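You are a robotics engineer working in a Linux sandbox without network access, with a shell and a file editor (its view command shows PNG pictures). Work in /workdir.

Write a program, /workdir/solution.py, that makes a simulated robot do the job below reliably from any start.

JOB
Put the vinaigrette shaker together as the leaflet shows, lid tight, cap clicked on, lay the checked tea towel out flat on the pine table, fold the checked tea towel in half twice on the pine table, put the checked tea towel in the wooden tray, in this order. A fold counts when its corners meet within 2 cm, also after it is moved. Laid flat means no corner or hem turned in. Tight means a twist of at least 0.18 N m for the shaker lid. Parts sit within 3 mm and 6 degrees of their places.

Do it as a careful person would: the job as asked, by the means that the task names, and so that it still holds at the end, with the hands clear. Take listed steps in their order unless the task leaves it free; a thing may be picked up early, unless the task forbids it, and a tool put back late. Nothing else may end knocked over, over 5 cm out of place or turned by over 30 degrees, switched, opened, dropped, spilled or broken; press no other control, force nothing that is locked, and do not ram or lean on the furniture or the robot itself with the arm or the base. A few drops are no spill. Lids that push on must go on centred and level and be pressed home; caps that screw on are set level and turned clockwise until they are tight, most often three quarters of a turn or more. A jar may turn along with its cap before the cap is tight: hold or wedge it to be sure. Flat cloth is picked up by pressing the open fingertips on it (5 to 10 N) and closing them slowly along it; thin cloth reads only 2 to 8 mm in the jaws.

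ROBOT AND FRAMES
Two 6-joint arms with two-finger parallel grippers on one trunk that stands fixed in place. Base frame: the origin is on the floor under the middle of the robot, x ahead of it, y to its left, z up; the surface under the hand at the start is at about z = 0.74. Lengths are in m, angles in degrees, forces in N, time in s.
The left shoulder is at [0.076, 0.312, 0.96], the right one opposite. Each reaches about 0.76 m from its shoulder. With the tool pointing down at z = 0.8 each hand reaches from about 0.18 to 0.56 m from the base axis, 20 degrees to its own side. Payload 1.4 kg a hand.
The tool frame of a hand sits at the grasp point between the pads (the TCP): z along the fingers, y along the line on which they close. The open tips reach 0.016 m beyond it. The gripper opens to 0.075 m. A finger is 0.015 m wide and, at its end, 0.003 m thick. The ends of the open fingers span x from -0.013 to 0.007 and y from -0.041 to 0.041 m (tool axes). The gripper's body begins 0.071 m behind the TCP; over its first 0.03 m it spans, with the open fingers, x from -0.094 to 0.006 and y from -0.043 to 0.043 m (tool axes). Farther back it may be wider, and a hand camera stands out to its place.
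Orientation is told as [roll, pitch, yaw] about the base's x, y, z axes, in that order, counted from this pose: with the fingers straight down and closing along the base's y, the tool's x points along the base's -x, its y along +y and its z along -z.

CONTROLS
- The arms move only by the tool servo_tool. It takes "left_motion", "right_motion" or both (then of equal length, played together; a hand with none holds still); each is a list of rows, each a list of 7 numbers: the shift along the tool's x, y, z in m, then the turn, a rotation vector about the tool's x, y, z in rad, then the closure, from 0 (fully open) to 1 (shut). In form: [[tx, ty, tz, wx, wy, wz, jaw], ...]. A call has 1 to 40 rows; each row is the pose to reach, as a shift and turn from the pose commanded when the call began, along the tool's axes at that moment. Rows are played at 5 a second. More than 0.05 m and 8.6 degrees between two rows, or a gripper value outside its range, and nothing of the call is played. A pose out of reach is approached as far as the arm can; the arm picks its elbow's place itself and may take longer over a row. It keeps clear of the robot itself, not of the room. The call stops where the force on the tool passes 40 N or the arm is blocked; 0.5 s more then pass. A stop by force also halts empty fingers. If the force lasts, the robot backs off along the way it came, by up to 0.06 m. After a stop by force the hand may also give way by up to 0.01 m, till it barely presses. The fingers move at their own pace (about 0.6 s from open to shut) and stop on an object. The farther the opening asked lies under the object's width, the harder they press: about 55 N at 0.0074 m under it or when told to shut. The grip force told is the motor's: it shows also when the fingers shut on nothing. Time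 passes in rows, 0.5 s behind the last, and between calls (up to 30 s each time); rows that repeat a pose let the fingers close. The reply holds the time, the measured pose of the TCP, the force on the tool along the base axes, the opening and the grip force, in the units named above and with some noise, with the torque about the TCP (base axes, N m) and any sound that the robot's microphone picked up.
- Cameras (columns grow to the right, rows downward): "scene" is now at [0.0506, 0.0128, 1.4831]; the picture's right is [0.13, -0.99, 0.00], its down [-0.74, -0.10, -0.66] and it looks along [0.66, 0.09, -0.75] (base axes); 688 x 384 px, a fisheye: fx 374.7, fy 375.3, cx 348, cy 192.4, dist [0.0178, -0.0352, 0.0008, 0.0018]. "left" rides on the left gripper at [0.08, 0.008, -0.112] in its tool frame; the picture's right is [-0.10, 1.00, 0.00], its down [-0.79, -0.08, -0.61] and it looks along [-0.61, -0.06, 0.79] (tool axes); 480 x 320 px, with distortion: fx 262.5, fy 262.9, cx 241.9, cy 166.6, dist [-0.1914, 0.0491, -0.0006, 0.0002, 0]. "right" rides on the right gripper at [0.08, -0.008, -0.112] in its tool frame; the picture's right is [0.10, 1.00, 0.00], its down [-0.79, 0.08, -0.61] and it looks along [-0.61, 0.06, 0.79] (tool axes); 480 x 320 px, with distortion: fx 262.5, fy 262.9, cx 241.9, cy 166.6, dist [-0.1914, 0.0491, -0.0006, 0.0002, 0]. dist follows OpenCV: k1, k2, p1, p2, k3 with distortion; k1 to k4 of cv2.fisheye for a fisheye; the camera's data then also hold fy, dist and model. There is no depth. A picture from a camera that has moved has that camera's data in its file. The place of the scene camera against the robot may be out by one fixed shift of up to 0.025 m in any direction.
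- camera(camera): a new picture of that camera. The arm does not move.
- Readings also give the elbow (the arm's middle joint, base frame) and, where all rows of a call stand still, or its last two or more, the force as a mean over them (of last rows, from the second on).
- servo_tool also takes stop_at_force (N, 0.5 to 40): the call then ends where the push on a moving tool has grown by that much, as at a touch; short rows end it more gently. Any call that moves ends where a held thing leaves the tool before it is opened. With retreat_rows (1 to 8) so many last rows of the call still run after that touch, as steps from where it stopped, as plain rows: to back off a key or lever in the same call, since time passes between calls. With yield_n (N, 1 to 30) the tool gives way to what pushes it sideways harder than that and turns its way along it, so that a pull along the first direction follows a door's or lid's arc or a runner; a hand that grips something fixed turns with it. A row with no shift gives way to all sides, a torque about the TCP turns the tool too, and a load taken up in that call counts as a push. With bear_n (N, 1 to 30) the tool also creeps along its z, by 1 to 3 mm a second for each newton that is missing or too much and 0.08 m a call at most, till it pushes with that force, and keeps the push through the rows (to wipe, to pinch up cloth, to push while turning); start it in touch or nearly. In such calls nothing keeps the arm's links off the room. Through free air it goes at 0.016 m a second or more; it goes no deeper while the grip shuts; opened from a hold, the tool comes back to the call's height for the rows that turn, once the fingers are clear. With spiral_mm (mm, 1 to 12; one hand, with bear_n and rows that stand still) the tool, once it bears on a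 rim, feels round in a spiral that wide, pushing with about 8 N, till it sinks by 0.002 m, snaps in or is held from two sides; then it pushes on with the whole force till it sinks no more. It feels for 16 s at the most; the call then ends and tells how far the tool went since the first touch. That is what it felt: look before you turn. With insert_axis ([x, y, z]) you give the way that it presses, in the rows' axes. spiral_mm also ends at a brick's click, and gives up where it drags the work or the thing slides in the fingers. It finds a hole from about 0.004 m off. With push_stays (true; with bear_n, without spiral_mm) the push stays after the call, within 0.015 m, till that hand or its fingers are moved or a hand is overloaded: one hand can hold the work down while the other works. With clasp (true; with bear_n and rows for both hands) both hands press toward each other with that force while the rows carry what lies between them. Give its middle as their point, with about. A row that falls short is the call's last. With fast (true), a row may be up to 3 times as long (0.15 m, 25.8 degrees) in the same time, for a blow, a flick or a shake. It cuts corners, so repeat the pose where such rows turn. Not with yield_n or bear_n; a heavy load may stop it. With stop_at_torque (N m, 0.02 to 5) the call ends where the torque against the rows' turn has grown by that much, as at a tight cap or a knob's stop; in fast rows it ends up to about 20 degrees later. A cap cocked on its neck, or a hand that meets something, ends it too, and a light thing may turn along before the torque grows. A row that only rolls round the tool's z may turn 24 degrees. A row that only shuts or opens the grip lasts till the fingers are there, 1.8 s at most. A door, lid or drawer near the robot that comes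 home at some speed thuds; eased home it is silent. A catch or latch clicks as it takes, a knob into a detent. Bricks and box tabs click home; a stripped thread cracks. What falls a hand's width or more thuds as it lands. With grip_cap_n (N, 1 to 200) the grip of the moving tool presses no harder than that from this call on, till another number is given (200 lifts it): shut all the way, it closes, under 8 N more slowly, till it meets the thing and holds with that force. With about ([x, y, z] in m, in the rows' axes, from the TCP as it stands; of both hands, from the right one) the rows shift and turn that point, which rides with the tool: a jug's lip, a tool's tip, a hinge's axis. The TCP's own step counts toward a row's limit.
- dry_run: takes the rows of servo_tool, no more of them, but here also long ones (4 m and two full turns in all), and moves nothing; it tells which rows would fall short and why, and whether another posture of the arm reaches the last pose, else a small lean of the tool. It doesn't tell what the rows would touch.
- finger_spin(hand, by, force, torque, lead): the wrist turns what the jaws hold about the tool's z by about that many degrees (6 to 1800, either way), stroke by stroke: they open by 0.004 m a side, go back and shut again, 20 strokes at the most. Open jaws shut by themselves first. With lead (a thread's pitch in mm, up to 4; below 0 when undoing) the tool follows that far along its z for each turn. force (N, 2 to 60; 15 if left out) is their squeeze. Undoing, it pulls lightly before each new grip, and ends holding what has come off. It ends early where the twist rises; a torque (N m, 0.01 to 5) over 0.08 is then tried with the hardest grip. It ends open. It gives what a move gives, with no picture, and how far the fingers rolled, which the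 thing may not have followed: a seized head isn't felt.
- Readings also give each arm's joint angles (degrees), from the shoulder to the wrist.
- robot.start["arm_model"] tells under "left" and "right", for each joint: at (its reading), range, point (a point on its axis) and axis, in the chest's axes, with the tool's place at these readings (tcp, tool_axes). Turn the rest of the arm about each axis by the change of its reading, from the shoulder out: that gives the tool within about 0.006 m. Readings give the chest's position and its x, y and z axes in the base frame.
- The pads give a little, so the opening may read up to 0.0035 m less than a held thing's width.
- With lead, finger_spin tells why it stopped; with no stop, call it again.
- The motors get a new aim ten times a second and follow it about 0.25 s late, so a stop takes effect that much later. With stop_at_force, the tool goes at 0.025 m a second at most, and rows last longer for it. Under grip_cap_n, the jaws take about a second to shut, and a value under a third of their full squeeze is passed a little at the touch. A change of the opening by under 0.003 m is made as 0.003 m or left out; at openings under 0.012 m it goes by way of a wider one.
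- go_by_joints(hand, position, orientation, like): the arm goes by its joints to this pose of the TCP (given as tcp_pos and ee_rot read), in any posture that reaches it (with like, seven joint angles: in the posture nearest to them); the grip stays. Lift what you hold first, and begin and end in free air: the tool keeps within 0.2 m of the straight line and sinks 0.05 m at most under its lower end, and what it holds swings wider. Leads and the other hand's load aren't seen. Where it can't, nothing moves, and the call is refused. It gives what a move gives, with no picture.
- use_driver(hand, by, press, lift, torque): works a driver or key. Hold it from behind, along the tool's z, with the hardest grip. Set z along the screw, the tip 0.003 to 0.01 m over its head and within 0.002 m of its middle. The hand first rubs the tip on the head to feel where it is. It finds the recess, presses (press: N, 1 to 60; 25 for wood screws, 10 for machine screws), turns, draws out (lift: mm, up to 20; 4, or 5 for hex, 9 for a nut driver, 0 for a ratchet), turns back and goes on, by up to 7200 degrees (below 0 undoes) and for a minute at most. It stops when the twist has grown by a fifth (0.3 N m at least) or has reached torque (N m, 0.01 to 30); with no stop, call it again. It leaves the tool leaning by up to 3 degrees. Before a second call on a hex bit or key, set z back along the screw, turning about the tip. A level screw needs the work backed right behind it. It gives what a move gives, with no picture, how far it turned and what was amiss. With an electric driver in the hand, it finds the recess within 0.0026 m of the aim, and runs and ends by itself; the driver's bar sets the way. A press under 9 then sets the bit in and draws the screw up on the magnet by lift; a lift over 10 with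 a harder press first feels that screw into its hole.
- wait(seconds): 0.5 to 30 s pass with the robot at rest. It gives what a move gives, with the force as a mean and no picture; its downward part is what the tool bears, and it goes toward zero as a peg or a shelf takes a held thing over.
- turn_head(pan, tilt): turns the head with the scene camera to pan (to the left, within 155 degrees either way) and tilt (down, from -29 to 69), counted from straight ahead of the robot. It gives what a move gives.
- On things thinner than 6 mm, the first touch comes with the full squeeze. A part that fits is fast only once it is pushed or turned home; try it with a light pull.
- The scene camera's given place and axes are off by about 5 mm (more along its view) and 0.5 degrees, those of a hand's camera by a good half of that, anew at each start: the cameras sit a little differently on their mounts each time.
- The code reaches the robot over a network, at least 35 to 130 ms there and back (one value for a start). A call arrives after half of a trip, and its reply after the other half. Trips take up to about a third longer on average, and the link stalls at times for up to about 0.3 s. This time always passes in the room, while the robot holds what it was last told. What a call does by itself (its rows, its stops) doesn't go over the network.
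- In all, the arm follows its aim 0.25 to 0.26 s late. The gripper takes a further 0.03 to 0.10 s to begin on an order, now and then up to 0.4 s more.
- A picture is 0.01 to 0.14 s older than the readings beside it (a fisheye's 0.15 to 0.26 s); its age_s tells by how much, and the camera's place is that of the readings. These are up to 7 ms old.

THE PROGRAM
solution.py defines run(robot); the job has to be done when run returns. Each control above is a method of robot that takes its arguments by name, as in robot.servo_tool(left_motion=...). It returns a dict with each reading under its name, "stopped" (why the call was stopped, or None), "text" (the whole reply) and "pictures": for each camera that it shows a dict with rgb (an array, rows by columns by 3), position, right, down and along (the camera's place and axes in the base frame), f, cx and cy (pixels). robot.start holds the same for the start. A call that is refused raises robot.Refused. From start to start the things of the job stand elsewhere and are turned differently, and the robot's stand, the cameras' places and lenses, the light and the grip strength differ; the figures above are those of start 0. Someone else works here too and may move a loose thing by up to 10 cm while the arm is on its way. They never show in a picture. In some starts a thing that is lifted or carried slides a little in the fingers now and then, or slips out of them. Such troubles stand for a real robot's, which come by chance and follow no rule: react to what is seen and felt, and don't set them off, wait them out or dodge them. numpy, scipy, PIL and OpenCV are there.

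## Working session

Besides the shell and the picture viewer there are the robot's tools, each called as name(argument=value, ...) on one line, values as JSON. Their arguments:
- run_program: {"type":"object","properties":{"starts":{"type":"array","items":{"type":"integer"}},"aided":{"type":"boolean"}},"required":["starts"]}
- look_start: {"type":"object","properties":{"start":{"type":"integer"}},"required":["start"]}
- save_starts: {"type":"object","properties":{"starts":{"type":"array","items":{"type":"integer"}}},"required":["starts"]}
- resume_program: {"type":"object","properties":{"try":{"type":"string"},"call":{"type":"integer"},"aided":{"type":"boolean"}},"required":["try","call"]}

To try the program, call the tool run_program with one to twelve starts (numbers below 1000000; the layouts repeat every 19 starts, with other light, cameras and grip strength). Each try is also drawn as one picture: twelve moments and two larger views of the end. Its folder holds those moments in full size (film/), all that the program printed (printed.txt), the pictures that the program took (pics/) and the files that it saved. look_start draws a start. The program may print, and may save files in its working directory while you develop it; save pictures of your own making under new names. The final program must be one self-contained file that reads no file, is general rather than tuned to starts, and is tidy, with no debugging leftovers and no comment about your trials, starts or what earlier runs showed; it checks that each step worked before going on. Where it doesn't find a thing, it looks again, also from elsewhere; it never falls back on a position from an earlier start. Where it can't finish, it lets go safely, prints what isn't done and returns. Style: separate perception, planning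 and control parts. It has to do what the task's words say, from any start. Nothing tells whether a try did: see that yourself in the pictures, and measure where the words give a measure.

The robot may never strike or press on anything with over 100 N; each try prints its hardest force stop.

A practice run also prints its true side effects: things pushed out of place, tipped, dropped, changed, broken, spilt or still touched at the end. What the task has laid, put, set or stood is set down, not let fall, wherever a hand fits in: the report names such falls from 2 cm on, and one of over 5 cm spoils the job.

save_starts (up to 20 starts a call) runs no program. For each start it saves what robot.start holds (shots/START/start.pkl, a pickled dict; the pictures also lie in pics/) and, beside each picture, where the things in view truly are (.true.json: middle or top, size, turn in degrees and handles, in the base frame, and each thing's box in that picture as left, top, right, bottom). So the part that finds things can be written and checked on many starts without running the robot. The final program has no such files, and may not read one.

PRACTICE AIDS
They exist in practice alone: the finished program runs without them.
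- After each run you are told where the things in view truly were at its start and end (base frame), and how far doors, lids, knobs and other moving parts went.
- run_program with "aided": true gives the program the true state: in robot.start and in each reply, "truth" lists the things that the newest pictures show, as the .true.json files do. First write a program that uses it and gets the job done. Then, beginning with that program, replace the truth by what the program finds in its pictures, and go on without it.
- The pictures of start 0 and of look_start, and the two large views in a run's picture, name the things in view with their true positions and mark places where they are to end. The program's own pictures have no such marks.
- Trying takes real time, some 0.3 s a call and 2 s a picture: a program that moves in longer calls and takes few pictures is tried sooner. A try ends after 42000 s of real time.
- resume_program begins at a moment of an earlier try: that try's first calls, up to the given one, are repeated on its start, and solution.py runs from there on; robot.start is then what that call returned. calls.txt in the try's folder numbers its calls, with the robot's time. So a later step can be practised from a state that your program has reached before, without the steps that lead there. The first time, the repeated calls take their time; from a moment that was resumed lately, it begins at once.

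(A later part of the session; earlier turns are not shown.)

```bash
cd /workdir/dev; cat fk.py fake.py v9.py; cat /tmp/k.py; ls ../runs | tail -50 | tr '\n' ' '
```

```text
from fake import *
src=open('/tmp/x.py').read(); exec(src)
rig=FakeRig(sys.argv[1],sys.argv[2]); layout,parts,spread=rig.extra; job=TowelJob(rig,layout,parts.values()); job.parts=parts; job.spread=spread; rig.room=job.room
n=rig.L['states'][sys.argv[2]][0]; rig.view=[v for v in rig.L['views'] if v.fisheye and v.call<=n+1][-1]; sol_dev.TRUTH.update(rig.view.truth)
resume=lambda r: job
if len(sys.argv)>3: exec(sys.argv[3])
import time; t0=time.time(); body(None); print(time.time()-t0,[l[10:] for l in sol_dev.LOG["lines"] if "carry" in l]); print("rows",rig.rows)
"""A kinematic stand-in that replays one scene picture, to catch plain errors in motion code."""
from env import *
class FakeRig(Rig):
    def __init__(s,run,cp='cal'):
        s.L=load_log(run); st=unplain(pickle.loads(s.L['states'][cp][1])); s.arms,s.scene_error,s.extra=st; s.left,s.right=s.arms; s.sounds=[]; s.rows=0; sol_dev.RIG[0]=s; s.views=[]; s.room=None; s.worst=1
    def _servo(s,arms,motions,options):
        s.rows+=len(next(iter(motions.values())))
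        for a in arms: a.q=a.goal.copy(); a.opening=max(a.gap,0.002); a.force=-a.load*1.2
        return False
    def play(s,tracks,**o):
        if s.room:
            for a,steps in tracks.items():
                for st in steps:
                    P=a.chain.true_pose(st.q,a.errors); c=s.room.distance(P.to_base(gripper_points(st.gap)))
                    if c<0.008: print('  close',a.name,P.p,round(c,3))
        return Rig.play(s,tracks,**o)
    def look(s,arm=None): return s.view
def guard_play(s,tracks,**o):
    n=len(next(iter(tracks.values()))); g=[arm_gap(s.arms,{a:a.chain.true_pose(tracks[a][k].q,a.errors) for a in tracks}) for k in range(n)]; b=[body_gap(a,st.q) for a in tracks for st in tracks[a]]
    if min(g)<0.028 or min(b)<0.003: print('  guard',round(min(g),3),np.argmin(g),n,round(min(b),3),[tracks[a][-1] and a.chain.forward(tracks[a][-1].q).p for a in tracks])
    return _play(s,tracks,**o)
_play=FakeRig.play; FakeRig.play=guard_play
from env import *
import sys
def mark(v):
    im=np.ascontiguousarray(v.rgb).copy(); t=v.truth.get('checked tea towel')
    for k,c in enumerate(t['own_corners'] if t else []):
        p=v.project(np.array(c)).astype(int); cv2.circle(im,tuple(map(int,p)),2,(0,0,255),-1); cv2.putText(im,str(k),(int(p[0])+4,int(p[1])-4),0,0.45,(0,0,255),1)
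    return im
if __name__=='__main__':
    ims=[]
    for a in sys.argv[1].split(','):
        r,lo,hi=a.split(':'); L=load_log(r); vs=[v for v in L['views'] if int(lo)<=v.call<=int(hi) and (not v.fisheye or len(sys.argv)>4)]; print([v.call for v in vs])
        ims+=[mark(v)[50:370,150:630] if v.fisheye else mark(v) for v in vs]
    show(ims,int(sys.argv[2]),float(sys.argv[3]))
from fake import *
rig=FakeRig('030_start62','laid'); layout,parts,spread=rig.extra; job=TowelJob(rig,layout,parts.values()); L,R=rig.arms
for x in (0.25,0.265):
  for y in (0.08,0.13,0.17,0.2,0.23):
    out=[]
    for yaw in (0,15,30,180,165):
        ok=[]
        for pitch in range(-32,41,8):
            P=tips_at(vec(x,y,TABLE),tool_axes(yaw,pitch)); c=awkwardness(R,P,job.room,0.056)
            if c<math.inf: ok.append((pitch,round(c,1)))
        out.append((yaw,[(p,float(c)) for p,c in ok]))
    print(x,y,[o for o in out if o[1]])
030_start61 030_start62 030_start63 030_start66 030_start67 030_start73 031_start62 032_start62 033_start62 034_start62 035_start62 036_start62 037_start62 038_start62 039_start62 040_start62 041_start62 042_start62 043_start62 044_start62 045_start62 046_start62 047_start62 048_start62 049_start62 050_start62 051_start62 052_start62 053_start62 054_start62 055_start62 056_start62 057_start62 058_start62 059_start62 060_start62 061_start62 062_start62 063_start62 064_start62 065_start62 066_start62 067_start62 068_start62 069_start62 070_start62 071_start62 072_start62 073_start62 074_start62 
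```

```bash
cd /workdir/dev; python3 - < /tmp/k.py; cat env.py; cat ../runs/072_start62/trace.txt | cut -c1-260
```

```text
0.25 0.08 [(0, [(-24, 5.1), (-16, 3.8), (-8, 8.0)]), (15, [(-16, 4.9), (-8, 7.2)]), (30, [(-8, 5.8)]), (165, [(8, 7.9), (16, 5.9), (24, 4.9)])]
0.25 0.13 [(0, [(-8, 9.3)]), (165, [(8, 7.8), (16, 5.2), (24, 4.2), (32, 5.1)])]
0.25 0.17 [(180, [(8, 10.2)]), (165, [(8, 8.8), (16, 7.2)])]
0.25 0.2 []
0.25 0.23 []
0.265 0.08 [(0, [(-16, 3.5), (-8, 5.7)]), (15, [(-8, 4.8), (0, 9.2)]), (30, [(-8, 3.9), (0, 7.4)]), (165, [(0, 8.3), (8, 5.3), (16, 4.4), (24, 5.3)])]
0.265 0.13 [(15, [(0, 10.3)]), (180, [(0, 10.8)]), (165, [(0, 8.1), (8, 4.9), (16, 3.7), (24, 4.5), (32, 5.4)])]
0.265 0.17 [(180, [(0, 10.3)]), (165, [(0, 9.2), (8, 7.0)])]
0.265 0.2 []
0.265 0.23 []
import sys; sys.path.insert(0,'/workdir/dev')
import build, mont, glob, json
open('/tmp/sol_dev.py','w').write(build.source(True)); sys.path.insert(0,'/tmp')
from sol_dev import *
import sol_dev
def show(ims,cols=2,scale=1.0,out='/workdir/view/a.png'): mont.mont([np.ascontiguousarray(i) for i in ims],out,cols,scale)
[436] corner left ([-2, -16, 0], 108, {})
[436] gaps 0.3757 0.04898 44.34
[437] settle [(5.9)]
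[438] settle [(4.2)]
[439] settle [(2.2)]
[440] settle [(0.4)]
[443] pressed [-4.509  3.748 -0.583] 9.77 8
[449] level left [-36, -20, 36, 33, 25, 22] 0.63
[453] plough left open 0.0076 0.0022 down [-4, 3, 2] went 17 held {} moved [[-5, 10, -1], [-5, 11, -1], [-5, 5, -1], [-6, 5, -1]]
[455] corner right ([-10, 15, 0], 91, {0: [6, -2, 5], 1: [10, 8, 5]})
[455] gaps 0.0216 0.02116 41.23
[456] settle [(1.8)]
[457] settle [(0.7)]
[458] pressed [-2.161 -1.439  7.78 ] 9.64 0
[460] level right [31, 13, 8] -1.34
[464] plough right open 0.0032 0.0032 down [-1, -3, 10] went 30 held {0: [2, -9, 19], 1: [2, -4, 2]} moved [[45, 8, 31], [41, 3, 14], [-7, -3, 0], [-7, -2, 0]]
[464] checkpoint held2
[464] carry 0.04 [(22, 22, -97, 0), (21, 21, 83, 0)]
[466] over [[0, 1, 1], [0, 0, 1]]
[466] carry 0.05261 [(22, 22, -97, 0), (21, 21, 83, 0)]
[468] near [[0, 1, 1], [0, 0, 1]]
[468] carry 0.05211 [(22, 22, -97, 0), (21, 21, 83, 0)]
[471] landed c1-c0 [2, 6, -16] c2-c3 [3, -8, 2] c3-c0 [31, -11, -29] max 47 top 0.779 moved [[-2, 0, 3], [0, -3, 3]] tips [6, 1, 16] {0: [0, -13, 21], 1: [2, -7, 5], 2: [34, -32, -6], 3: [31, -24, -8]}
[471] checkpoint landed
[474] opened [[15, 1, 3], [5, -4, -8], [1, -2, -4], [1, -2, -2]]
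[476] lifted [[38, -14, -24], [11, -4, -9], [1, -2, -5], [3, -3, -2]]
[479] fold2 c1-c0 [-25, 16, -1] c2-c3 [1, -7, 0] c3-c0 [-4, 0, -8] max 33 top 0.774
[479] checkpoint fold2
```

```bash
cd /workdir/runs; for r in $(ls | awk -F_ '$1>=31'); do echo "$r: $(grep -hE '^\[[0-9]+\] (fold1|fold2|stowed|laid|moved) ' $r/trace.txt 2>/dev/null | cut -c1-130 | tr '\n' '|')"; done; cd ../dev; for f in x15 xd xf xg xh xi xj xk xl; do echo "$f: $(ls -l --time-style=+%H:%M $f.py | awk '{print $6}') $(grep -oE '^def [a-z0-9_]+' $f.py | cut -c5- | tr '\n' ' ')"; done
```

```text
031_start62: [380] laid open 0.95 top 0.76 [ 0.231 -0.281  0.757] [0.252 0.201 0.742] [0.595 0.202 0.741] [ 0.566 -0.292  0.741] sides [483. 34|[413] fold1 open 0.47 top 0.777 [ 0.244 -0.28   0.741] [0.268 0.213 0.741] [0.262 0.187 0.752] [ 0.239 -0.271  0.743] sides [494. |[427] fold2 open 0.22 top 0.784 [0.262 0.188 0.779] [0.263 0.193 0.741] [0.258 0.157 0.746] [0.264 0.199 0.747] sides [38. 37. 42.|[444] stowed open 0.22 top 0.804 [ 0.456 -0.477  0.778] [ 0.407 -0.478  0.754] [ 0.408 -0.427  0.746] [ 0.504 -0.455  0.741] sides|
032_start62: [390] moved [[3, 0, -11], [19, 11, -1], [12, -8, 32], [16, 18, 0]] open 0.0022|[401] moved [[7, -4, -5], [0, 0, 0], [-29, -12, -25], [-5, 8, 15]] open 0.0016|
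033_start62: [391] moved [[-3, 1, -2], [8, 8, -1], [8, -9, 40], [2, 1, 0]] open 0.0012 holds c2 at [2. 4. 8.]|
034_start62: [392] moved [[0, 4, -7], [17, 12, -1], [9, -11, 48], [12, 12, 0]] open 0.0016 holds c2 at [ 1.  1. -1.]|[404] moved [[10, -7, -9], [0, 0, 0], [-29, -11, -30], [0, 12, 18]] open 0.0016 holds c3 at [ 2. -1. -8.]|
035_start62: [399] laid c2-c1 [9, 3, 7] c3-c0 [13, 4, -3] c1-c0 [-3, 497, -5] max 500 open 0.47|[404] fold1 c2-c1 [13, 3, 9] c3-c0 [13, 4, -3] c1-c0 [21, 494, -5] max 498 open 0.5|
036_start62: 
037_start62: 
038_start62: 
039_start62: 
040_start62: [401] laid c1-c0 [1, 27, 2] c2-c3 [5, 6, 2] c3-c0 [334, -97, -3] max 358 open 0.5 top 0.761|[406] fold1 c1-c0 [1, 28, 2] c2-c3 [5, 6, 2] c3-c0 [331, -99, -3] max 356 open 0.5 top 0.761|[426] laid c1-c0 [-87, 227, 0] c2-c3 [81, 153, 3] c3-c0 [5, 4, 0] max 243 open 0.33 top 0.781|[431] fold2 c1-c0 [-87, 227, 0] c2-c3 [81, 153, 4] c3-c0 [5, 4, 0] max 243 open 0.33 top 0.778|
041_start62: 
042_start62: [412] laid c1-c0 [14, 7, -5] c2-c3 [0, 12, 0] c3-c0 [340, -52, -9] max 344 open 0.45 top 0.772|[417] fold1 c1-c0 [15, 7, -5] c2-c3 [0, 12, 0] c3-c0 [340, -52, -9] max 344 open 0.48 top 0.762|
043_start62: [415] fold1 c1-c0 [-12, 3, 2] c2-c3 [-13, -41, -11] c3-c0 [28, 344, 11] max 345 open 0.47 top 0.769|
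044_start62: [424] fold1 c1-c0 [-18, 8, 8] c2-c3 [0, -23, -5] c3-c0 [13, 353, 9] max 353 open 0.48 top 0.77|
045_start62: [410] laid c1-c0 [32, 18, -1] c2-c3 [24, 39, 0] c3-c0 [346, -69, -1] max 371 open 0.44 top 0.772|[415] fold1 c1-c0 [32, 19, -2] c2-c3 [25, 38, 0] c3-c0 [345, -69, -2] max 371 open 0.46 top 0.765|[443] laid c1-c0 [-61, 153, -1] c2-c3 [72, 210, -1] c3-c0 [-27, 35, 0] max 249 open 0.28 top 0.783|[448] fold2 c1-c0 [-61, 153, -1] c2-c3 [71, 210, -1] c3-c0 [-26, 35, 0] max 249 open 0.28 top 0.782|
046_start62: 
047_start62: 
048_start62: 
049_start62: 
050_start62: [411] laid c1-c0 [5, 9, 0] c2-c3 [4, -10, 3] c3-c0 [350, -42, 1] max 358 open 0.48 top 0.764|[416] fold1 c1-c0 [4, 9, 0] c2-c3 [4, -10, 3] c3-c0 [349, -41, 1] max 357 open 0.49 top 0.763|[443] laid c1-c0 [-38, 137, 0] c2-c3 [87, 247, 11] c3-c0 [-30, -30, 0] max 262 open 0.31 top 0.782|[448] fold2 c1-c0 [-38, 137, 0] c2-c3 [87, 247, 11] c3-c0 [-30, -30, 0] max 262 open 0.31 top 0.783|
051_start62: [447] laid c1-c0 [-43, 217, 5] c2-c3 [51, 211, 3] c3-c0 [25, 5, -1] max 229 open 0.3 top 0.795|[452] fold2 c1-c0 [-40, 217, 5] c2-c3 [51, 211, 3] c3-c0 [27, 5, 0] max 230 open 0.3 top 0.793|
052_start62: 
053_start62: 
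054_start62: [445] laid c1-c0 [5, 6, -2] c2-c3 [25, 5, 9] c3-c0 [-17, 11, 5] max 27 open 0.25 top 0.781|[450] fold2 c1-c0 [5, 6, -2] c2-c3 [24, 5, 11] c3-c0 [-17, 11, 4] max 27 open 0.26 top 0.78|
055_start62: [449] laid c1-c0 [-80, 160, -4] c2-c3 [99, 215, 6] c3-c0 [-29, -11, -4] max 237 open 0.34 top 0.793|[454] fold2 c1-c0 [-81, 161, -3] c2-c3 [98, 215, 7] c3-c0 [-29, -11, -3] max 236 open 0.35 top 0.791|
056_start62: [457] laid c1-c0 [-61, 246, 1] c2-c3 [97, 176, 7] c3-c0 [-14, 21, -3] max 253 open 0.33 top 0.781|[462] fold2 c1-c0 [-63, 246, 0] c2-c3 [94, 176, 7] c3-c0 [-13, 21, -3] max 254 open 0.34 top 0.781|
057_start62: 
058_start62: [469] laid c1-c0 [-17, 199, 4] c2-c3 [96, 151, 4] c3-c0 [-11, 25, -2] max 200 open 0.28 top 0.783|[474] fold2 c1-c0 [-18, 199, 4] c2-c3 [98, 150, 5] c3-c0 [-11, 25, -3] max 200 open 0.31 top 0.783|
059_start62: [464] laid c1-c0 [-2, 15, -4] c2-c3 [17, 3, 13] c3-c0 [1, 16, 13] max 37 open 0.24 top 0.775|
060_start62: [454] laid c1-c0 [-12, 144, -1] c2-c3 [44, 163, 8] c3-c0 [12, 3, -1] max 175 open 0.27 top 0.782|[460] fold2 c1-c0 [-14, 145, 0] c2-c3 [45, 163, 9] c3-c0 [9, 4, 0] max 176 open 0.28 top 0.781|
061_start62: [457] laid c1-c0 [6, 5, 0] c2-c3 [23, 3, 11] c3-c0 [-16, -4, 4] max 26 open 0.23 top 0.78|[463] fold2 c1-c0 [6, 5, 0] c2-c3 [24, 4, 12] c3-c0 [-15, -4, 4] max 27 open 0.26 top 0.78|
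062_start62: 
063_start62: [422] laid c1-c0 [27, 26, -3] c2-c3 [20, 10, -4] c3-c0 [355, -25, 1] max 375 open 0.49 top 0.775|[428] fold1 c1-c0 [29, 24, -2] c2-c3 [20, 11, -3] c3-c0 [354, -27, 1] max 374 open 0.51 top 0.774|[479] fold2 c1-c0 [-104, 276, 9] c2-c3 [84, 241, 4] c3-c0 [-100, 69, -9] max 310 open 0.32 top 0.781|
064_start62: [497] stowed c1-c0 [-8, 4, 1] c2-c3 [-5, 27, 14] c3-c0 [1, -25, 3] max 31 top 0.776|
065_start62: 
066_start62: [420] laid c1-c0 [11, 498, -2] c2-c3 [7, 451, 0] c3-c0 [351, 24, -2] max 595 top 0.765|[475] fold1 c1-c0 [42, -6, -4] c2-c3 [17, -27, 0] c3-c0 [352, 20, -3] max 369 top 0.758|
067_start62: 
068_start62: [432] moved c1-c0 [4, 9, 0] c2-c3 [4, -10, 2] c3-c0 [350, -28, 0] max 356 top 0.762|
069_start62: [433] moved c1-c0 [4, 9, 0] c2-c3 [4, -10, 2] c3-c0 [350, -35, 0] max 357 top 0.762|
070_start62: [478] fold2 c1-c0 [11, 17, 2] c2-c3 [5, -4, -1] c3-c0 [53, -20, -18] max 66 top 0.779|
071_start62: 
072_start62: [479] fold2 c1-c0 [-25, 16, -1] c2-c3 [1, -7, 0] c3-c0 [-4, 0, -8] max 33 top 0.774|
073_start62: 
074_start62: [481] fold2 c1-c0 [-25, 15, 1] c2-c3 [2, -7, -1] c3-c0 [-5, -1, -6] max 33 top 0.774|
x15: 01:43 shaker_first gaps box across fold1 fold2 stow body 
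xd: 02:45 resume rows_for probe 
xf: 01:43 shaker_first gaps box across fold1 fold2 stow 
xg: 02:27 mm corner_guess peek fold1 slide_tray resume 
xh: 02:39 mm peek resume box pinch_pair pair lay gaps fold1 fold2 
xi: 03:14 mm resume gaps aim along pair lay away fold1 fold2 
xj: 03:32 mm resume gaps pair take_edge hang fold away 
xk: 05:42 mm resume gaps aim along plough pair lay away held shut tuck fold1 fold2 test tests regrip shift side lever level tuck nudge level trial tuck fold2 aim2 both away fold2 
xl: 05:53 mm resume gaps near_truth shut lever nudge level move sweep away zfold aim along tuck pair lay fold1 
```

```bash
cd /workdir/dev; python3 v9.py 072_start62:433:480 4 0.8 s
```

```text
[434, 436, 450, 453, 455, 461, 464, 466, 468, 470, 471, 472, 474, 476, 479]
```

View /workdir/view/a.png

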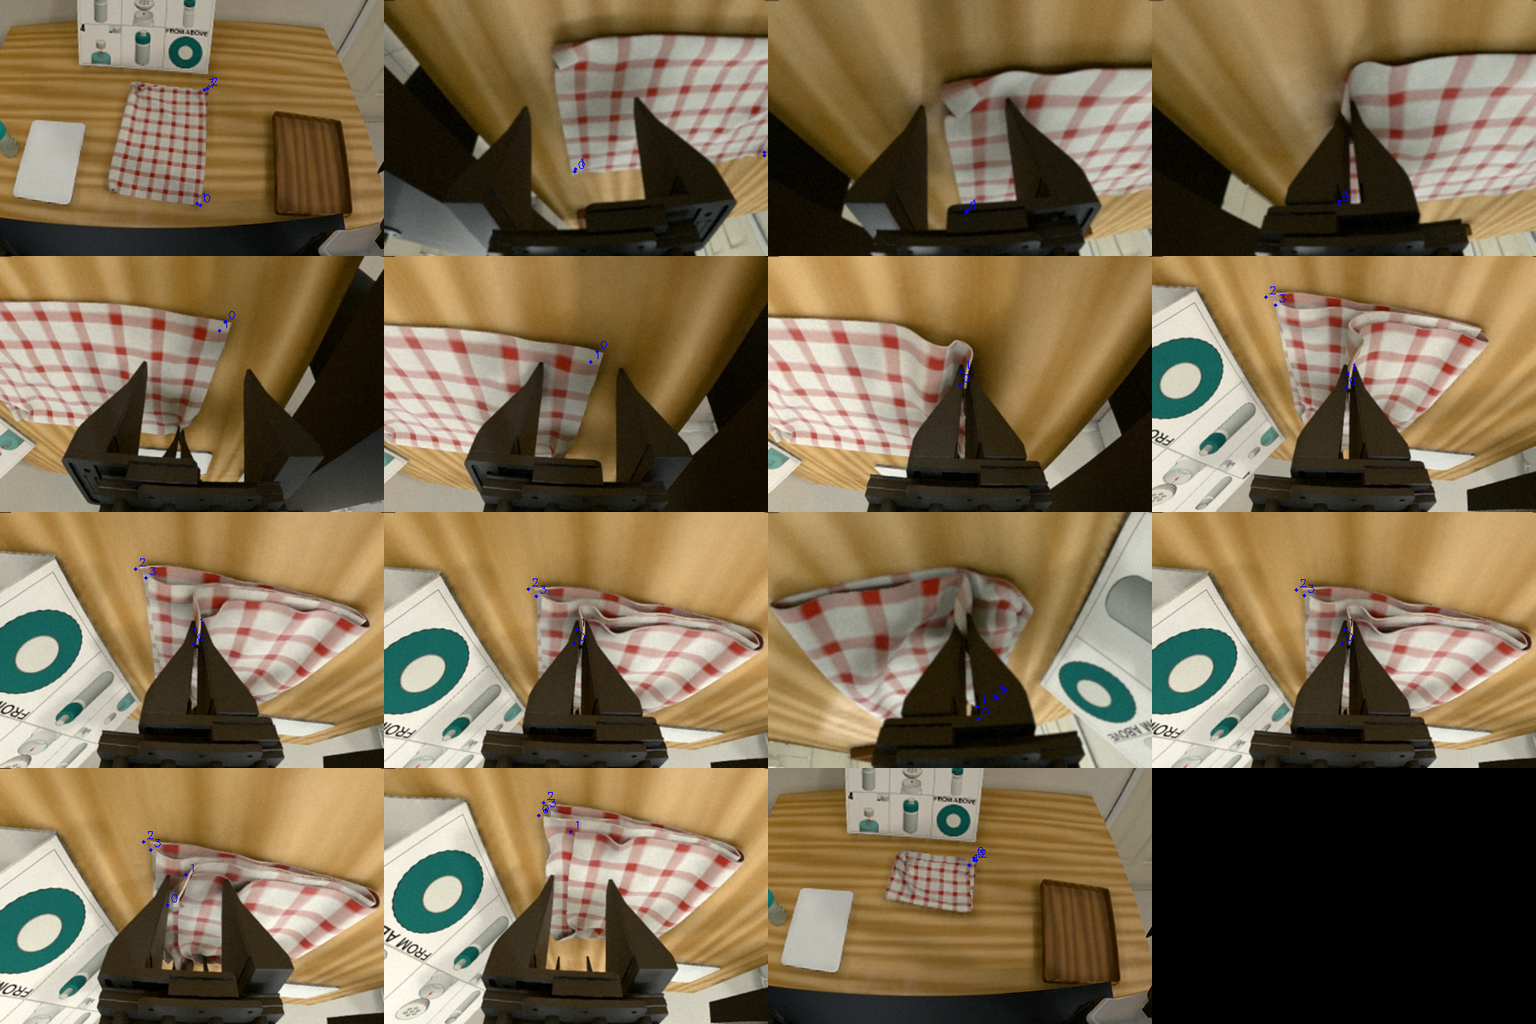

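```bash
cd /workdir/dev; cat > /tmp/v.py <<'E'
from env import *
from v9 import mark
ims=[]
for r,calls in (('072_start62',(470,476)),('031_start62',None)):
    L=load_log(r); print([(v.call,v.fisheye) for v in L['views']])
    if calls: ims+=[cv2.resize(mark(v)[40:240,120:480],None,fx=2,fy=2,interpolation=cv2.INTER_CUBIC) for v in L['views'] if v.call in calls]
    else: ims+=[cv2.resize(mark(v)[100:300,180:540],None,fx=2,fy=2,interpolation=cv2.INTER_CUBIC) for v in L['views'] if v.fisheye and 410<v.call<432][:4]
show(ims,2,1.0)
E
python3 - < /tmp/v.py
```

```text
[(434, True), (436, False), (450, False), (453, False), (455, False), (461, False), (464, False), (466, False), (468, False), (470, False), (471, False), (472, False), (474, False), (476, False), (479, True)]
[(380, True), (382, False), (385, False), (394, False), (396, False), (399, False), (406, False), (408, True), (413, True), (420, False), (422, True), (427, True), (434, False), (437, True), (439, True), (444, True)]
```

View /workdir/view/a.png

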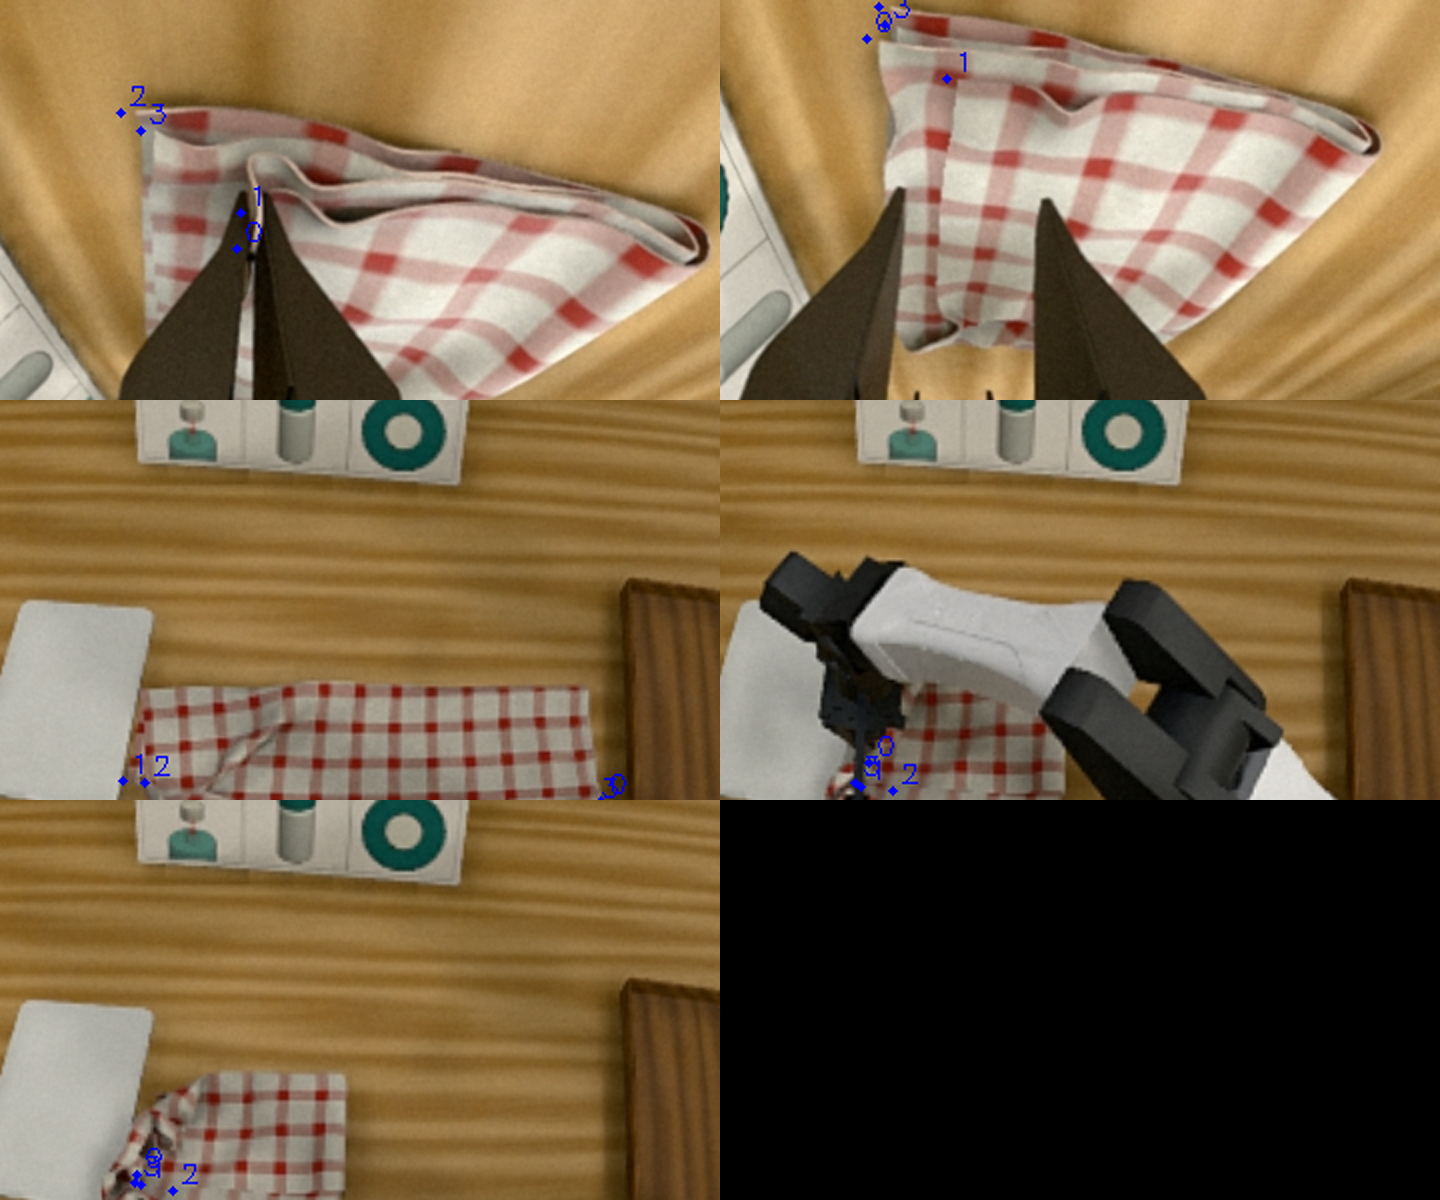

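```bash
cd /workdir/dev; cat > /tmp/k.py <<'E'
from env import *
import glob
seen={}
for f in sorted(glob.glob('/workdir/runs/0[12]*/log.pkl')+glob.glob('/workdir/runs/030*/log.pkl')):
    r=f.split('/')[-2]; k=int(r.split('start')[1])%19
    try:
        st=pickle.load(open(f,'rb'))['states']['cal'][1]; a,e,x=unplain(pickle.loads(st)); lay=x[0]; lay.leaflet; lay.heights
        seen[k]=(r,lay)
    except Exception as ex: pass
pickle.dump(plain(seen),open('/workdir/dev/layouts.pkl','wb'))
for k in sorted(seen):
    r,l=seen[k]; T=l.tray.corners(); B=l.board.corners(); P=WORKTOP.points(0)[l.leaflet]
    Tl=T[np.argsort(-T[:,1])[:2]]; Tl=Tl[np.argsort(Tl[:,0])]; Br=B[np.argsort(B[:,1])[:2]]; Br=Br[np.argsort(Br[:,0])]
    print(k,r,'tray wall',Tl.round(2).tolist(),'board',Br.round(2).tolist(),'leaflet x',P[:,0].min().round(2),'y',P[:,1].min().round(2),P[:,1].max().round(2))
E
python3 - < /tmp/k.py
```

```text
0 030_start57 tray wall [[0.19, -0.35], [0.5, -0.36]] board [[0.23, 0.17], [0.47, 0.16]] leaflet x 0.62 y -0.42 0.06
1 030_start58 tray wall [[0.19, -0.3], [0.49, -0.34]] board [[0.27, 0.19], [0.51, 0.17]] leaflet x 0.65 y -0.4 0.07
2 030_start59 tray wall [[0.18, -0.23], [0.48, -0.27]] board [[0.23, 0.22], [0.47, 0.21]] leaflet x 0.68 y -0.24 0.22
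3 030_start60 tray wall [[0.2, -0.35], [0.5, -0.35]] board [[0.23, 0.17], [0.47, 0.17]] leaflet x 0.62 y -0.32 0.15
4 030_start61 tray wall [[0.19, -0.35], [0.49, -0.35]] board [[0.23, 0.16], [0.47, 0.16]] leaflet x 0.6 y -0.31 0.16
5 030_start62 tray wall [[0.2, -0.3], [0.5, -0.34]] board [[0.23, 0.22], [0.47, 0.2]] leaflet x 0.66 y -0.19 0.27
6 030_start63 tray wall [[0.33, -0.27], [0.55, -0.34]] board [[0.22, 0.21], [0.45, 0.18]] leaflet x 0.6 y -0.41 0.08
7 029_start26 tray wall [[0.2, -0.28], [0.5, -0.34]] board [[0.18, 0.22], [0.41, 0.17]] leaflet x 0.65 y -0.27 0.2
9 030_start66 tray wall [[0.17, -0.25], [0.48, -0.25]] board [[0.22, 0.27], [0.46, 0.24]] leaflet x 0.63 y -0.25 0.23
10 030_start67 tray wall [[0.24, -0.3], [0.48, -0.29]] board [[0.23, 0.16], [0.47, 0.16]] leaflet x 0.63 y -0.38 0.1
16 030_start73 tray wall [[0.16, -0.46], [0.46, -0.4]] board [[0.23, 0.07], [0.47, 0.06]] leaflet x 0.6 y -0.4 0.09
```

```bash
cd /workdir/dev; cp -r src src_bak_074; python3 - <<'E'
import re
p='src/32_cloth_planning.py'; s=open(p).read()
a=s.index('@dataclass\nclass Station'); b=s.index('def strain')
s=s[:a]+'''@dataclass
class Station:
    """Where a hand that carries cloth is to have its fingertips, and its yaw.

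    `lean` is the level vector, in degrees, along which it would like to point its fingers.
    """
    point: np.ndarray
    yaw: float
    lean: np.ndarray

    def toward(self, other, share):
        return Station(*(a + (b - a) * share for a, b in zip(vars(self).values(), vars(other).values())))

    @property
    def fingers(self):
        return rotation(np.cross(self.lean, UP)) @ -UP


UPRIGHT = np.zeros(3)


def station_of(arm):
    """The station of an arm's target. The yaw is counted on from the arm's outward bearing."""
    pose, out = arm.target, arm.outward(arm.target.p)
    lean = unit(at_height(pose.R[:, 2], 0)) * angle_between(pose.R[:, 2], -UP)
    return Station(pose.to_base(TIPS), out + wrap(yaw_of(pose) - out), lean)


def subdivided(ways):
    """The ways, {arm: [Station]}, from where the arms are and in short steps that they take together."""
    ways = {arm: [station_of(arm)] + way for arm, way in ways.items()}
    counts = np.max([[math.ceil(max(norm(b.point - a.point) / 0.04, abs(b.yaw - a.yaw) / 15, 0.5))
                      for a, b in zip(way, way[1:])] for way in ways.values()], axis=0)
    return {arm: [a.toward(b, k / count) for a, b, count in zip(way, way[1:], counts) for k in range(1, count + 1)]
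            for arm, way in ways.items()}


'''+s[b:]
s=s.replace("(pose.R[:, 2] - tool_axes(station.yaw, station.pitch)[:, 2]) / 0.4,","(pose.R[:, 2] - station.fingers) / 0.4,")
s=s.replace("def plan_carry(arms, tracks):","def plan_carry(arms, ways):").replace("    routes, count = {arm: [] for arm in tracks}, len(tracks)\n","    tracks, routes, count = subdivided(ways), {arm: [] for arm in ways}, len(ways)\n")
a=s.index('def laying')
s=s[:a]+'''@dataclass
class Bite:
    """How a corner is taken. One fingertip pins it, `depth` in from the hem that is to be carried and `side` in
    from the other; the second, `gap` away, pushes the cloth up against it, `slant` degrees off square to that hem."""
    depth: float
    side: float
    slant: float
    gap: float

    def pin(self, corner, normal):
        """The pinned place, given the bearing that leads from the carried hem into the cloth."""
        return corner.tip + self.depth * heading(normal) + self.side * heading(normal + 90 * handedness(corner, normal))

    def way(self, corner, normal):
        return heading(normal + self.slant * handedness(corner, normal))


def handedness(corner, normal):
    return np.sign(wrap(bearing(corner.inward) - normal))


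SQUARE, SKEW, SIDEWAYS = Bite(0.044, 0.022, 0, 0.056), Bite(0.039, 0.039, 45, 0.062), Bite(0.022, 0.044, 90, 0.056)


def draping(height, tension=0.045):
    """How far short of its end a hand is that holds cloth at this height without dragging what lies already."""
    hanging = math.sqrt(height * height + 2 * height * tension)
    return hanging - tension * math.asinh(hanging / tension)


def laying(length, tension=0.012):
    """The (distance, height) stations of a hand that lays hanging cloth of this length out from its free hem."""
    heights = [height for height in np.arange(length - 0.03, 0.02, -0.045)]
    return [(-0.02, length + 0.025)] + [(length - draping(height, tension), height) for height in heights]
'''
open(p,'w').write(s)

p='src/26_cloth.py'; s=open(p).read()
s=s.replace('''    def tip_toward(self''','''    def edge_offset(self, start, along, outward, span, within=0.02):
        """How far the outline lies outward of an expected edge, over a span of its length; or None."""
        offsets = self.contour - start[:2]
        course = unit(np.roll(self.contour, -5, 0) - np.roll(self.contour, 5, 0))
        on_edge = (abs(offsets @ along[:2] - np.mean(span)) < np.ptp(span) / 2) & (abs(offsets @ outward[:2]) < within)
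        on_edge &= (cross2(outward, course) > 0.85) & self.shows(self.contour)
        return np.median(offsets[on_edge] @ outward[:2]) if on_edge.sum() > 8 else None

    def corner_at(self, guess, within=0.02):
        """An expected square corner, moved onto each of its two sides that shows. Tells how many do."""
        sides = heading(bearing(guess.inward) + 45), heading(bearing(guess.inward) - 45)
        offsets = [self.edge_offset(guess.tip, along, -inward, (0.008, 0.045), within) for along, inward in (sides, sides[::-1])]
        shift = sum(-inward * (offset or 0) for inward, offset in zip(sides[::-1], offsets))
        return replace(guess, tip=guess.tip + shift), sum(offset is not None for offset in offsets)

    def tip_toward(self''')
s=s.replace('''        shown = grown(shown, -round(0.01 / grid.cell))
        self.corners = [corner for corner in corners_of(self.contour)
                        if ndimage.map_coordinates(shown, grid.cells(corner.tip)[:, None], order=0)[0]]
''','''        self.shown = grown(shown, -round(0.006 / grid.cell))
        self.corners = [corner for corner in corners_of(self.contour) if self.shows(corner.tip[None])[0]]

    def shows(self, points):
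        """Which of the points are in the picture and not behind a gripper."""
        return ndimage.map_coordinates(self.shown, self.grid.cells(points).T, order=0)
''')
s=s.replace('''    def seen_again(self''','''    def corner(self, along, across):
        """The corner on these sides, each 1 or -1, of the middle."""
        tip = self.at(along * self.size[0] / 2, across * self.size[1] / 2)
        return Corner(tip, -unit(along * heading(self.yaw) + across * heading(self.yaw + 90)))

    def seen_again(self''')
open(p,'w').write(s)
E
cat > src/60_towel.py <<'E'


PINCH_GAP = 0.05


def fingertips(arm):
    return arm.pose.to_base(TIPS)


class ClothHandler:
    """Pinches, moves and lets go of cloth."""

    def __init__(self, rig, layout, parts):
        self.rig, self.layout = rig, layout
        self.room = Room(layout, parts, heap=False)
        self.holding, self.sag = set(), {arm: 0.0 for arm in rig.arms}

    def survey(self):
        return Cloth(self.rig.look(), self.layout)

    def glance(self, arm, point):
        return Cloth(self.rig.look(arm), self.layout, patch(point))

    def plan(self, arm, point, yaws, gap=PINCH_GAP):
        pose = plan_pinch(self.rig.arms, arm, point, yaws, self.room, gap)
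        if pose is None:
            raise Trouble(f"the {arm.name} hand cannot get at the towel")
        return pose

    def hover(self, arm, pose):
        """Brings the open hand over a pose, to where its camera has a good view of the place."""
        self.rig.travel(arm, overhead(arm, pose, pose.p[2] + 0.065), hold=3, gap=WIDEST, grip_cap_n=200)

    def press_on(self, arm, pose, gap, force, within=0.0025):
        """Sets the open fingertips down at a pose. Returns that pose at the height where they came to rest."""
        rig, push = self.rig, 0.0
        rig.straight({arm: pose.raised(0.02)}, pace=0.015, gap=gap)
        rig.settle({arm: pose.raised(0.02)}, within=within, tries=4)
        rig.straight({arm: pose.raised(0.004)}, pace=0.006, free=False)
        for _ in range(6):
            if arm.force[2] > force:
                break
            push += np.clip(force + 1.5 - arm.force[2], 0, 4)
            rig.follow({arm: [pose.raised(0.004)]}, least=2, push={arm: -UP * push})
        trace("pressed", (arm.pose.p - pose.p) * 1000, arm.force[2], push)  #DBG
        self.sag[arm] = arm.pose.p[2] - pose.p[2]
        return pose.raised(self.sag[arm])

    def level(self, arm, pose, gap):
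        """Tips the pressing hand till both fingers bear. Returns the pose, tipped likewise."""
        axis, gain, levers = unit(np.cross(pose.R[:, 1], UP)), 4.5, [0]
        for _ in range(4):
            levers.append((arm.torque - np.cross(pose.R @ TIPS, arm.force)) @ axis / max(arm.force[2], 3))
            if abs(levers[-1]) < 0.25 * gap:
                break
            gain /= 2 if levers[-1] * levers[-2] < 0 else 1
            turn = rotation(axis * np.clip(gain * levers[-1] * arm.force[2], -1.2, 1.2))
            self.rig.nudge(arm, arm.target.turned(turn, arm.target.to_base(TIPS)))
        trace("level", arm.name, mm(levers[1:]), round(math.degrees(arm.pose.R[2, 1]), 2))  #DBG
        return pose.turned(rotation(axis * math.degrees(arm.pose.R[2, 1] - pose.R[2, 1])), pose.to_base(TIPS))

    def work_jaws(self, shifts, gap, rows=8):
        """Opens or shuts the fingers on cloth while the hands shift by {arm: vector}.

        Cloth that gives in the jaws ends a call as if it had been dropped, so the call is taken up again.
        """
        goals, push = {arm: [arm.target.shifted(shift)] for arm, shift in shifts.items()}, {arm: arm.load for arm in shifts}
        for _ in range(4):
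            with contextlib.suppress(Dropped):
                return self.rig.follow(goals, gap=gap, push=push, least=rows, hold=3, free=False)
            for arm in shifts:
                arm.gap, rows = arm.opening, 4

    def close_on(self, arm, pose, shift):
        """Shuts the pressing fingers along the cloth and lifts them clear."""
        self.work_jaws({arm: shift}, 0)
        self.rig.straight({arm: pose.shifted(at_height(fingertips(arm) - pose.to_base(TIPS), 0.006))}, pace=0.01)
        trace("pinched", arm.name, arm.opening, round(yaw_of(arm.pose)), round(angle_between(arm.pose.R[:, 2], -UP)), towel_held(arm))  #DBG
        self.holding.add(arm)
        self.check_grips()

    def plough(self, arm, pose, way, gap):
        """Pins the cloth with one fingertip and pushes its hem up against that, along `way`, with the other."""
        pose = pose.turned(rotation(np.cross(way, UP) * 1.5), pose.to_base(TIPS)).raised(0.001)
        self.close_on(arm, self.level(arm, self.press_on(arm, pose, gap, 8, 0.0015), gap), way * gap / 2)

    def take_corner(self, arm, corner, normal, bites):
        """Takes a square corner by the first of the bites that the hand can make. Returns that bite."""
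        for bite in bites:
            way = bite.way(corner, normal)
            yaws = [(0, bearing(way) + 90), (0, bearing(way) - 90)]
            pose = plan_pinch(self.rig.arms, arm, bite.pin(corner, normal) - way * bite.gap / 2, yaws, self.room, bite.gap)
            if pose:
                break
        else:
            raise Trouble(f"the {arm.name} hand cannot get at the towel's corner")
        self.hover(arm, pose)
        seen, sides = self.glance(arm, corner.tip).corner_at(corner, 0.025)
        trace("corner", arm.name, sides, mm(seen.tip - corner.tip), near_truth(seen.tip), bite.slant)  #DBG
        if not sides:
            raise Trouble("a corner of the towel is not where it was")
        self.plough(arm, pose.shifted(seen.tip - corner.tip), way, bite.gap)
        return bite

    def check_grips(self):
        for arm in list(self.holding):
            if arm.opening < 0.0004:
                self.holding.remove(arm)
                raise Dropped(f"the {arm.name} hand has no hold on the towel")

    def carry(self, ways, pace=0.02, **options):
        """Takes the fingertips together along {arm: [Station]}."""
        routes = plan_carry(self.rig.arms, ways)
        trace("carry", round(min(arm_gap(self.rig.arms, dict(zip(routes, ps))) for ps in zip(*routes.values())), 3), [(max(round(angle_between(p.R[:, 2], -UP)) for p in r), round(angle_between(r[-1].R[:, 2], -UP)), round(yaw_of(r[-1])), round(1000 * norm(r[-1].to_base(TIPS) - ways[a][-1].point))) for a, r in routes.items()])  #DBG
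        self.rig.follow(routes, pace=pace, **options)
        self.check_grips()

    def release(self, *arms, gap=0.045):
        self.holding -= set(arms)
        self.work_jaws({arm: np.zeros(3) for arm in arms}, gap, rows=5)
        spy("opened", *arms)  #DBG
        self.rig.straight({arm: overhead(arm, arm.target, arm.target.p[2] + 0.05) for arm in arms}, pace=0.012, hold=0)

    def withdraw(self, *arms):
        arms = arms or self.rig.arms
        self.rig.straight({arm: overhead(arm, arm.target.shifted(vec(0, 0.05 * arm.side, 0))) for arm in arms}, hold=0)
        park(self.rig, *arms)

    def low(self, point):
        """The place just over whatever lies about a point."""
        heights = ndimage.maximum_filter(self.layout.heights * ~self.layout.leaflet, 19)
        return at_height(point, TABLE + 0.012 + self.layout.at(point[None], heights)[0])


class Folder(ClothHandler):
    """Folds the towel that lies flat."""

    def land(self, ends, way, bites, stances, beyond, aside, floor):
        """Lays the hem that is held onto the corners {arm: Corner} of the layer below, coming along `way`.

        The hands keep their stances, {arm: (yaw, lean)}. They stop `beyond` and `aside` of where their bites
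        would put them, with the fingertips `floor` over the table. Returns the corners as they were seen.
        """
        arms, normal = self.rig.arms, bearing(-way)
        span = norm(np.subtract(*(arm.target.to_base(TIPS)[:2] for arm in arms)))

        def descend(heights, **options):
            pins = np.array([bites[arm].pin(ends[arm], normal) for arm in arms])
            pins = pins.mean(0) + np.outer((0.5, -0.5), unit(pins[0] - pins[1]) * span) + way * beyond + aside
            self.carry({arm: [Station(pin - way * (draping(height) - draping(floor)) + UP * (height + self.sag[arm]),
                                      *stances[arm]) for height in heights] for arm, pin in zip(arms, pins)}, **options)

        descend((0.11, 0.085), hold=3)
        for arm in arms:
            seen, sides = self.glance(arm, ends[arm].tip).corner_at(ends[arm], 0.03)
            trace("under", arm.name, sides, mm(seen.tip - ends[arm].tip), near_truth(seen.tip, 0.04))  #DBG
            ends[arm] = seen
        descend((0.06, 0.04, floor + 0.008), pace=0.01)
        self.rig.settle({arm: arm.target for arm in arms}, within=0.002, tries=2)
        self.rig.straight({arm: arm.target.shifted(way * 0.003 - UP * 0.008) for arm in arms}, pace=0.005)
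        spy("landed", *arms)  #DBG
        self.release(*arms)
        self.withdraw()

    def fold_first(self, sheet, near=0.24, right=(SKEW, SIDEWAYS), left=(SQUARE,), beyond=0.0, floor=0.018, share=0.009):
        """Lifts the towel by its left hem, lays half of it out to the right and the other half back over that."""
        rig, width, length = self.rig, *sheet.size
        bites = {arm: self.take_corner(arm, sheet.corner(arm.side, 1), sheet.yaw - 90, choice)
                 for arm, choice in ((rig.right, right), (rig.left, left))}
        starts = {arm: station_of(arm) for arm in rig.arms}
        span = norm((starts[rig.left].point - starts[rig.right].point)[:2]) - 0.002
        stances = {arm: (start.yaw - sheet.yaw, start.lean * 0.6) for arm, start in starts.items()}
        hem = min(0.1, self.layout.board.corners()[:, 1].min() - 0.035)
        rows = {rig.right: near + bites[rig.right].side, rig.left: near + bites[rig.right].side + span}
        drop = 0.97 * length - np.mean([bite.depth for bite in bites.values()])

        def in_row(stations, **options):
            self.carry({arm: [Station(vec(rows[arm], y, TABLE + height - SQUARE.depth + bites[arm].depth * 0 + SQUARE.depth), *stances[arm]) for y, height in stations]
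                        for arm in rig.arms}, **options)

        y = starts[rig.left].point[1]
        self.carry({arm: [replace(start, point=start.point + vec(0, -0.01, 0.06))] for arm, start in starts.items()}, hold=0)
        way = [(hem - ahead, height) for ahead, height in laying(drop) if height > drop - length / 2]
        in_row([(y - 0.07, 0.2), (y - 0.11, 0.36), (hem + 0.02, drop + 0.03), (hem + 0.05, drop + 0.03)], hold=6)
        spy("hang")  #DBG
        in_row(way[1:], hold=2)
        spy("lower")  #DBG
        ends = {arm: Corner(vec(near + (width - 0.012) * (arm.side > 0), hem, TABLE), heading(-90 - 45 * arm.side))
                for arm in rig.arms}
        cloth = self.survey()
        ends = {arm: cloth.corner_at(end, 0.06)[0] for arm, end in ends.items()}
        trace("ends", [near_truth(end.tip) for end in ends.values()])  #DBG
        in_row([(hem - 0.19, 0.185), (hem - 0.15, 0.155)], hold=0)
        self.land(ends, heading(90), bites, stances, beyond, heading(0) * share, floor)

    def fold_second(self, sheet, beyond=0.012, floor=0.014, back=15, far=0.48):
        """Turns the near half over onto the far one, which is first drawn into easy reach."""
        rig, way = self.rig, heading(sheet.yaw)
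        bites = {arm: self.take_corner(arm, sheet.corner(-1, arm.side), sheet.yaw, [SQUARE]) for arm in rig.arms}
        starts = {arm: station_of(arm) for arm in rig.arms}
        ends = {arm: sheet.corner(1, arm.side) for arm in rig.arms}
        slide = max(np.mean([end.tip[0] for end in ends.values()]) - far, 0)
        travel, half = sheet.size[0] - 2 * SQUARE.depth - 0.015, sheet.size[0] / 2 - SQUARE.depth - 0.01
        rise = [(0.006, 0.04), (0.02, 0.085), (half - slide, half), (half - slide + 0.03, half - 0.005)]
        self.carry({arm: [replace(start, point=start.point + way * ahead + UP * (height - 0.006)) for ahead, height in rise]
                    for arm, start in starts.items()}, hold=2)
        spy("top")  #DBG
        cloth = self.survey()
        ends = {arm: cloth.corner_at(replace(end, tip=end.tip - way * slide), 0.05)[0] for arm, end in ends.items()}
        trace("ends", [near_truth(end.tip) for end in ends.values()])  #DBG
        stances = {arm: (start.yaw, start.lean - way * back) for arm, start in starts.items()}
        self.land(ends, way, bites, stances, beyond, np.zeros(3), floor)
E
python3 - <<'E'
p='/workdir/dev/src/40_control.py'; s=open(p).read()
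s=s.replace('''    def grip(self, arms''','''    def nudge(self, arm, pose):
        """Moves the aim of a pressing tool a little, by just as much as takes its target to a pose."""
        change = arm.joints_for(pose) - arm.goal
        track = [(arm.aim + change * share, arm.course, Step(arm.goal, arm.gap, arm.load)) for share in (0, 0.5, 1, 1, 1, 1)]
        arm.aim, arm.goal = arm.aim + change, arm.goal + change
        self._servo([arm], {arm.name + "_motion": self._relative(arm, track)}, {})

    def grip(self, arms''')
open(p,'w').write(s)
E
cat >> dbg.py <<'E'
def C(): return np.array(TRUTH['checked tea towel']['own_corners']) if 'checked tea towel' in TRUTH else np.zeros((4,3))
def mm(v): return (np.asarray(v)*1000).round(0).astype(int).tolist()
def near_truth(p,r=0.06): return {k:mm(d) for k,d in enumerate(C()-p) if norm(d)<r}
def gaps():
    c=C(); t=TRUTH.get('checked tea towel',{}); return 'c1-c0',mm(c[1]-c[0]),'c2-c3',mm(c[2]-c[3]),'c3-c0',mm(c[3]-c[0]),'max',round(1000*norm(c[:,None]-c).max()),round(1000*norm((c[:,None]-c)[...,:2]).max()),'open',t.get('lies_open'),'top',t.get('top_z')
def spy(name,*arms):
    for a in arms or [None]: RIG[0].look(a)
    trace(name,mm(C()-(0,0,TABLE)),[(mm(a.pose.to_base(TIPS)-a.target.to_base(TIPS)),near_truth(a.pose.to_base(TIPS),0.08)) for a in arms])
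E
cat > xn.py <<'E'
def resume(robot):
    rig,(layout,parts,spread)=restore(robot,BLOB); job=Folder(rig,layout,parts.values()); job.parts=parts; return job
def away(job,name):
    c=job.survey(); trace(name,*gaps(),level=0); checkpoint(name,job.rig,(job.layout,job.parts,None)); return c
def sheet(job):
    S=Sheet(job.survey(),0); trace('sheet',mm(S.size),round(S.yaw,1),*gaps()); return S
E
sed -i 's/job=TowelJob(rig,layout,parts.values()); job.parts=parts; job.spread=spread;/job=Folder(rig,layout,parts.values()); job.parts=parts;/' fk.py
./mk.sh xn.py 030_start62 laid 'job.fold_first(sheet(job)); away(job,"fold1")'; python3 fk.py 030_start62 laid 'Cloth.corner_at=lambda s,g,w=0:(g,2)'
```

```text
resume 030_start62 call 379
  guard 0.02 3 4 0.198 [array([0.566, 0.184, 0.782])]
  guard 0.015 3 4 0.211 [array([0.566, 0.184, 0.766])]
  guard 0.015 0 2 0.216 [array([0.566, 0.184, 0.766])]
  guard 0.015 0 2 0.216 [array([0.566, 0.184, 0.766])]
  guard 0.003 7 8 0.214 [array([0.566, 0.156, 0.766])]
  guard 0.005 0 1 0.212 [array([0.566, 0.156, 0.772])]
  guard 0.012 0 5 0.063 [array([0.565, 0.149, 0.832]), array([0.294, 0.145, 0.818])]
  guard 0.023 5 6 0.068 [array([0.574, 0.056, 0.83 ]), array([0.304, 0.058, 0.815])]
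[0] fold1 c1-c0 [21, 482, -15] c2-c3 [29, 494, 0] c3-c0 [335, -11, -16] max 605 605 open 0.95 top 0.76
7.425195932388306 ['0.04 [(34, 33, -1, 0), (25, 25, 89, 0)]', '0.035 [(68, 67, 0, 0), (61, 61, 90, 0)]', '0.04 [(65, 56, 0, 0), (55, 13, 90, 0)]', '0.04 [(50, 37, 0, 0), (17, 17, 90, 0)]', '0.04 [(35, 28, 0, 0), (25, 25, 90, 0)]', '0.04 [(26, 24, 0, 0), (26, 25, 90, 0)]']
rows 269
```

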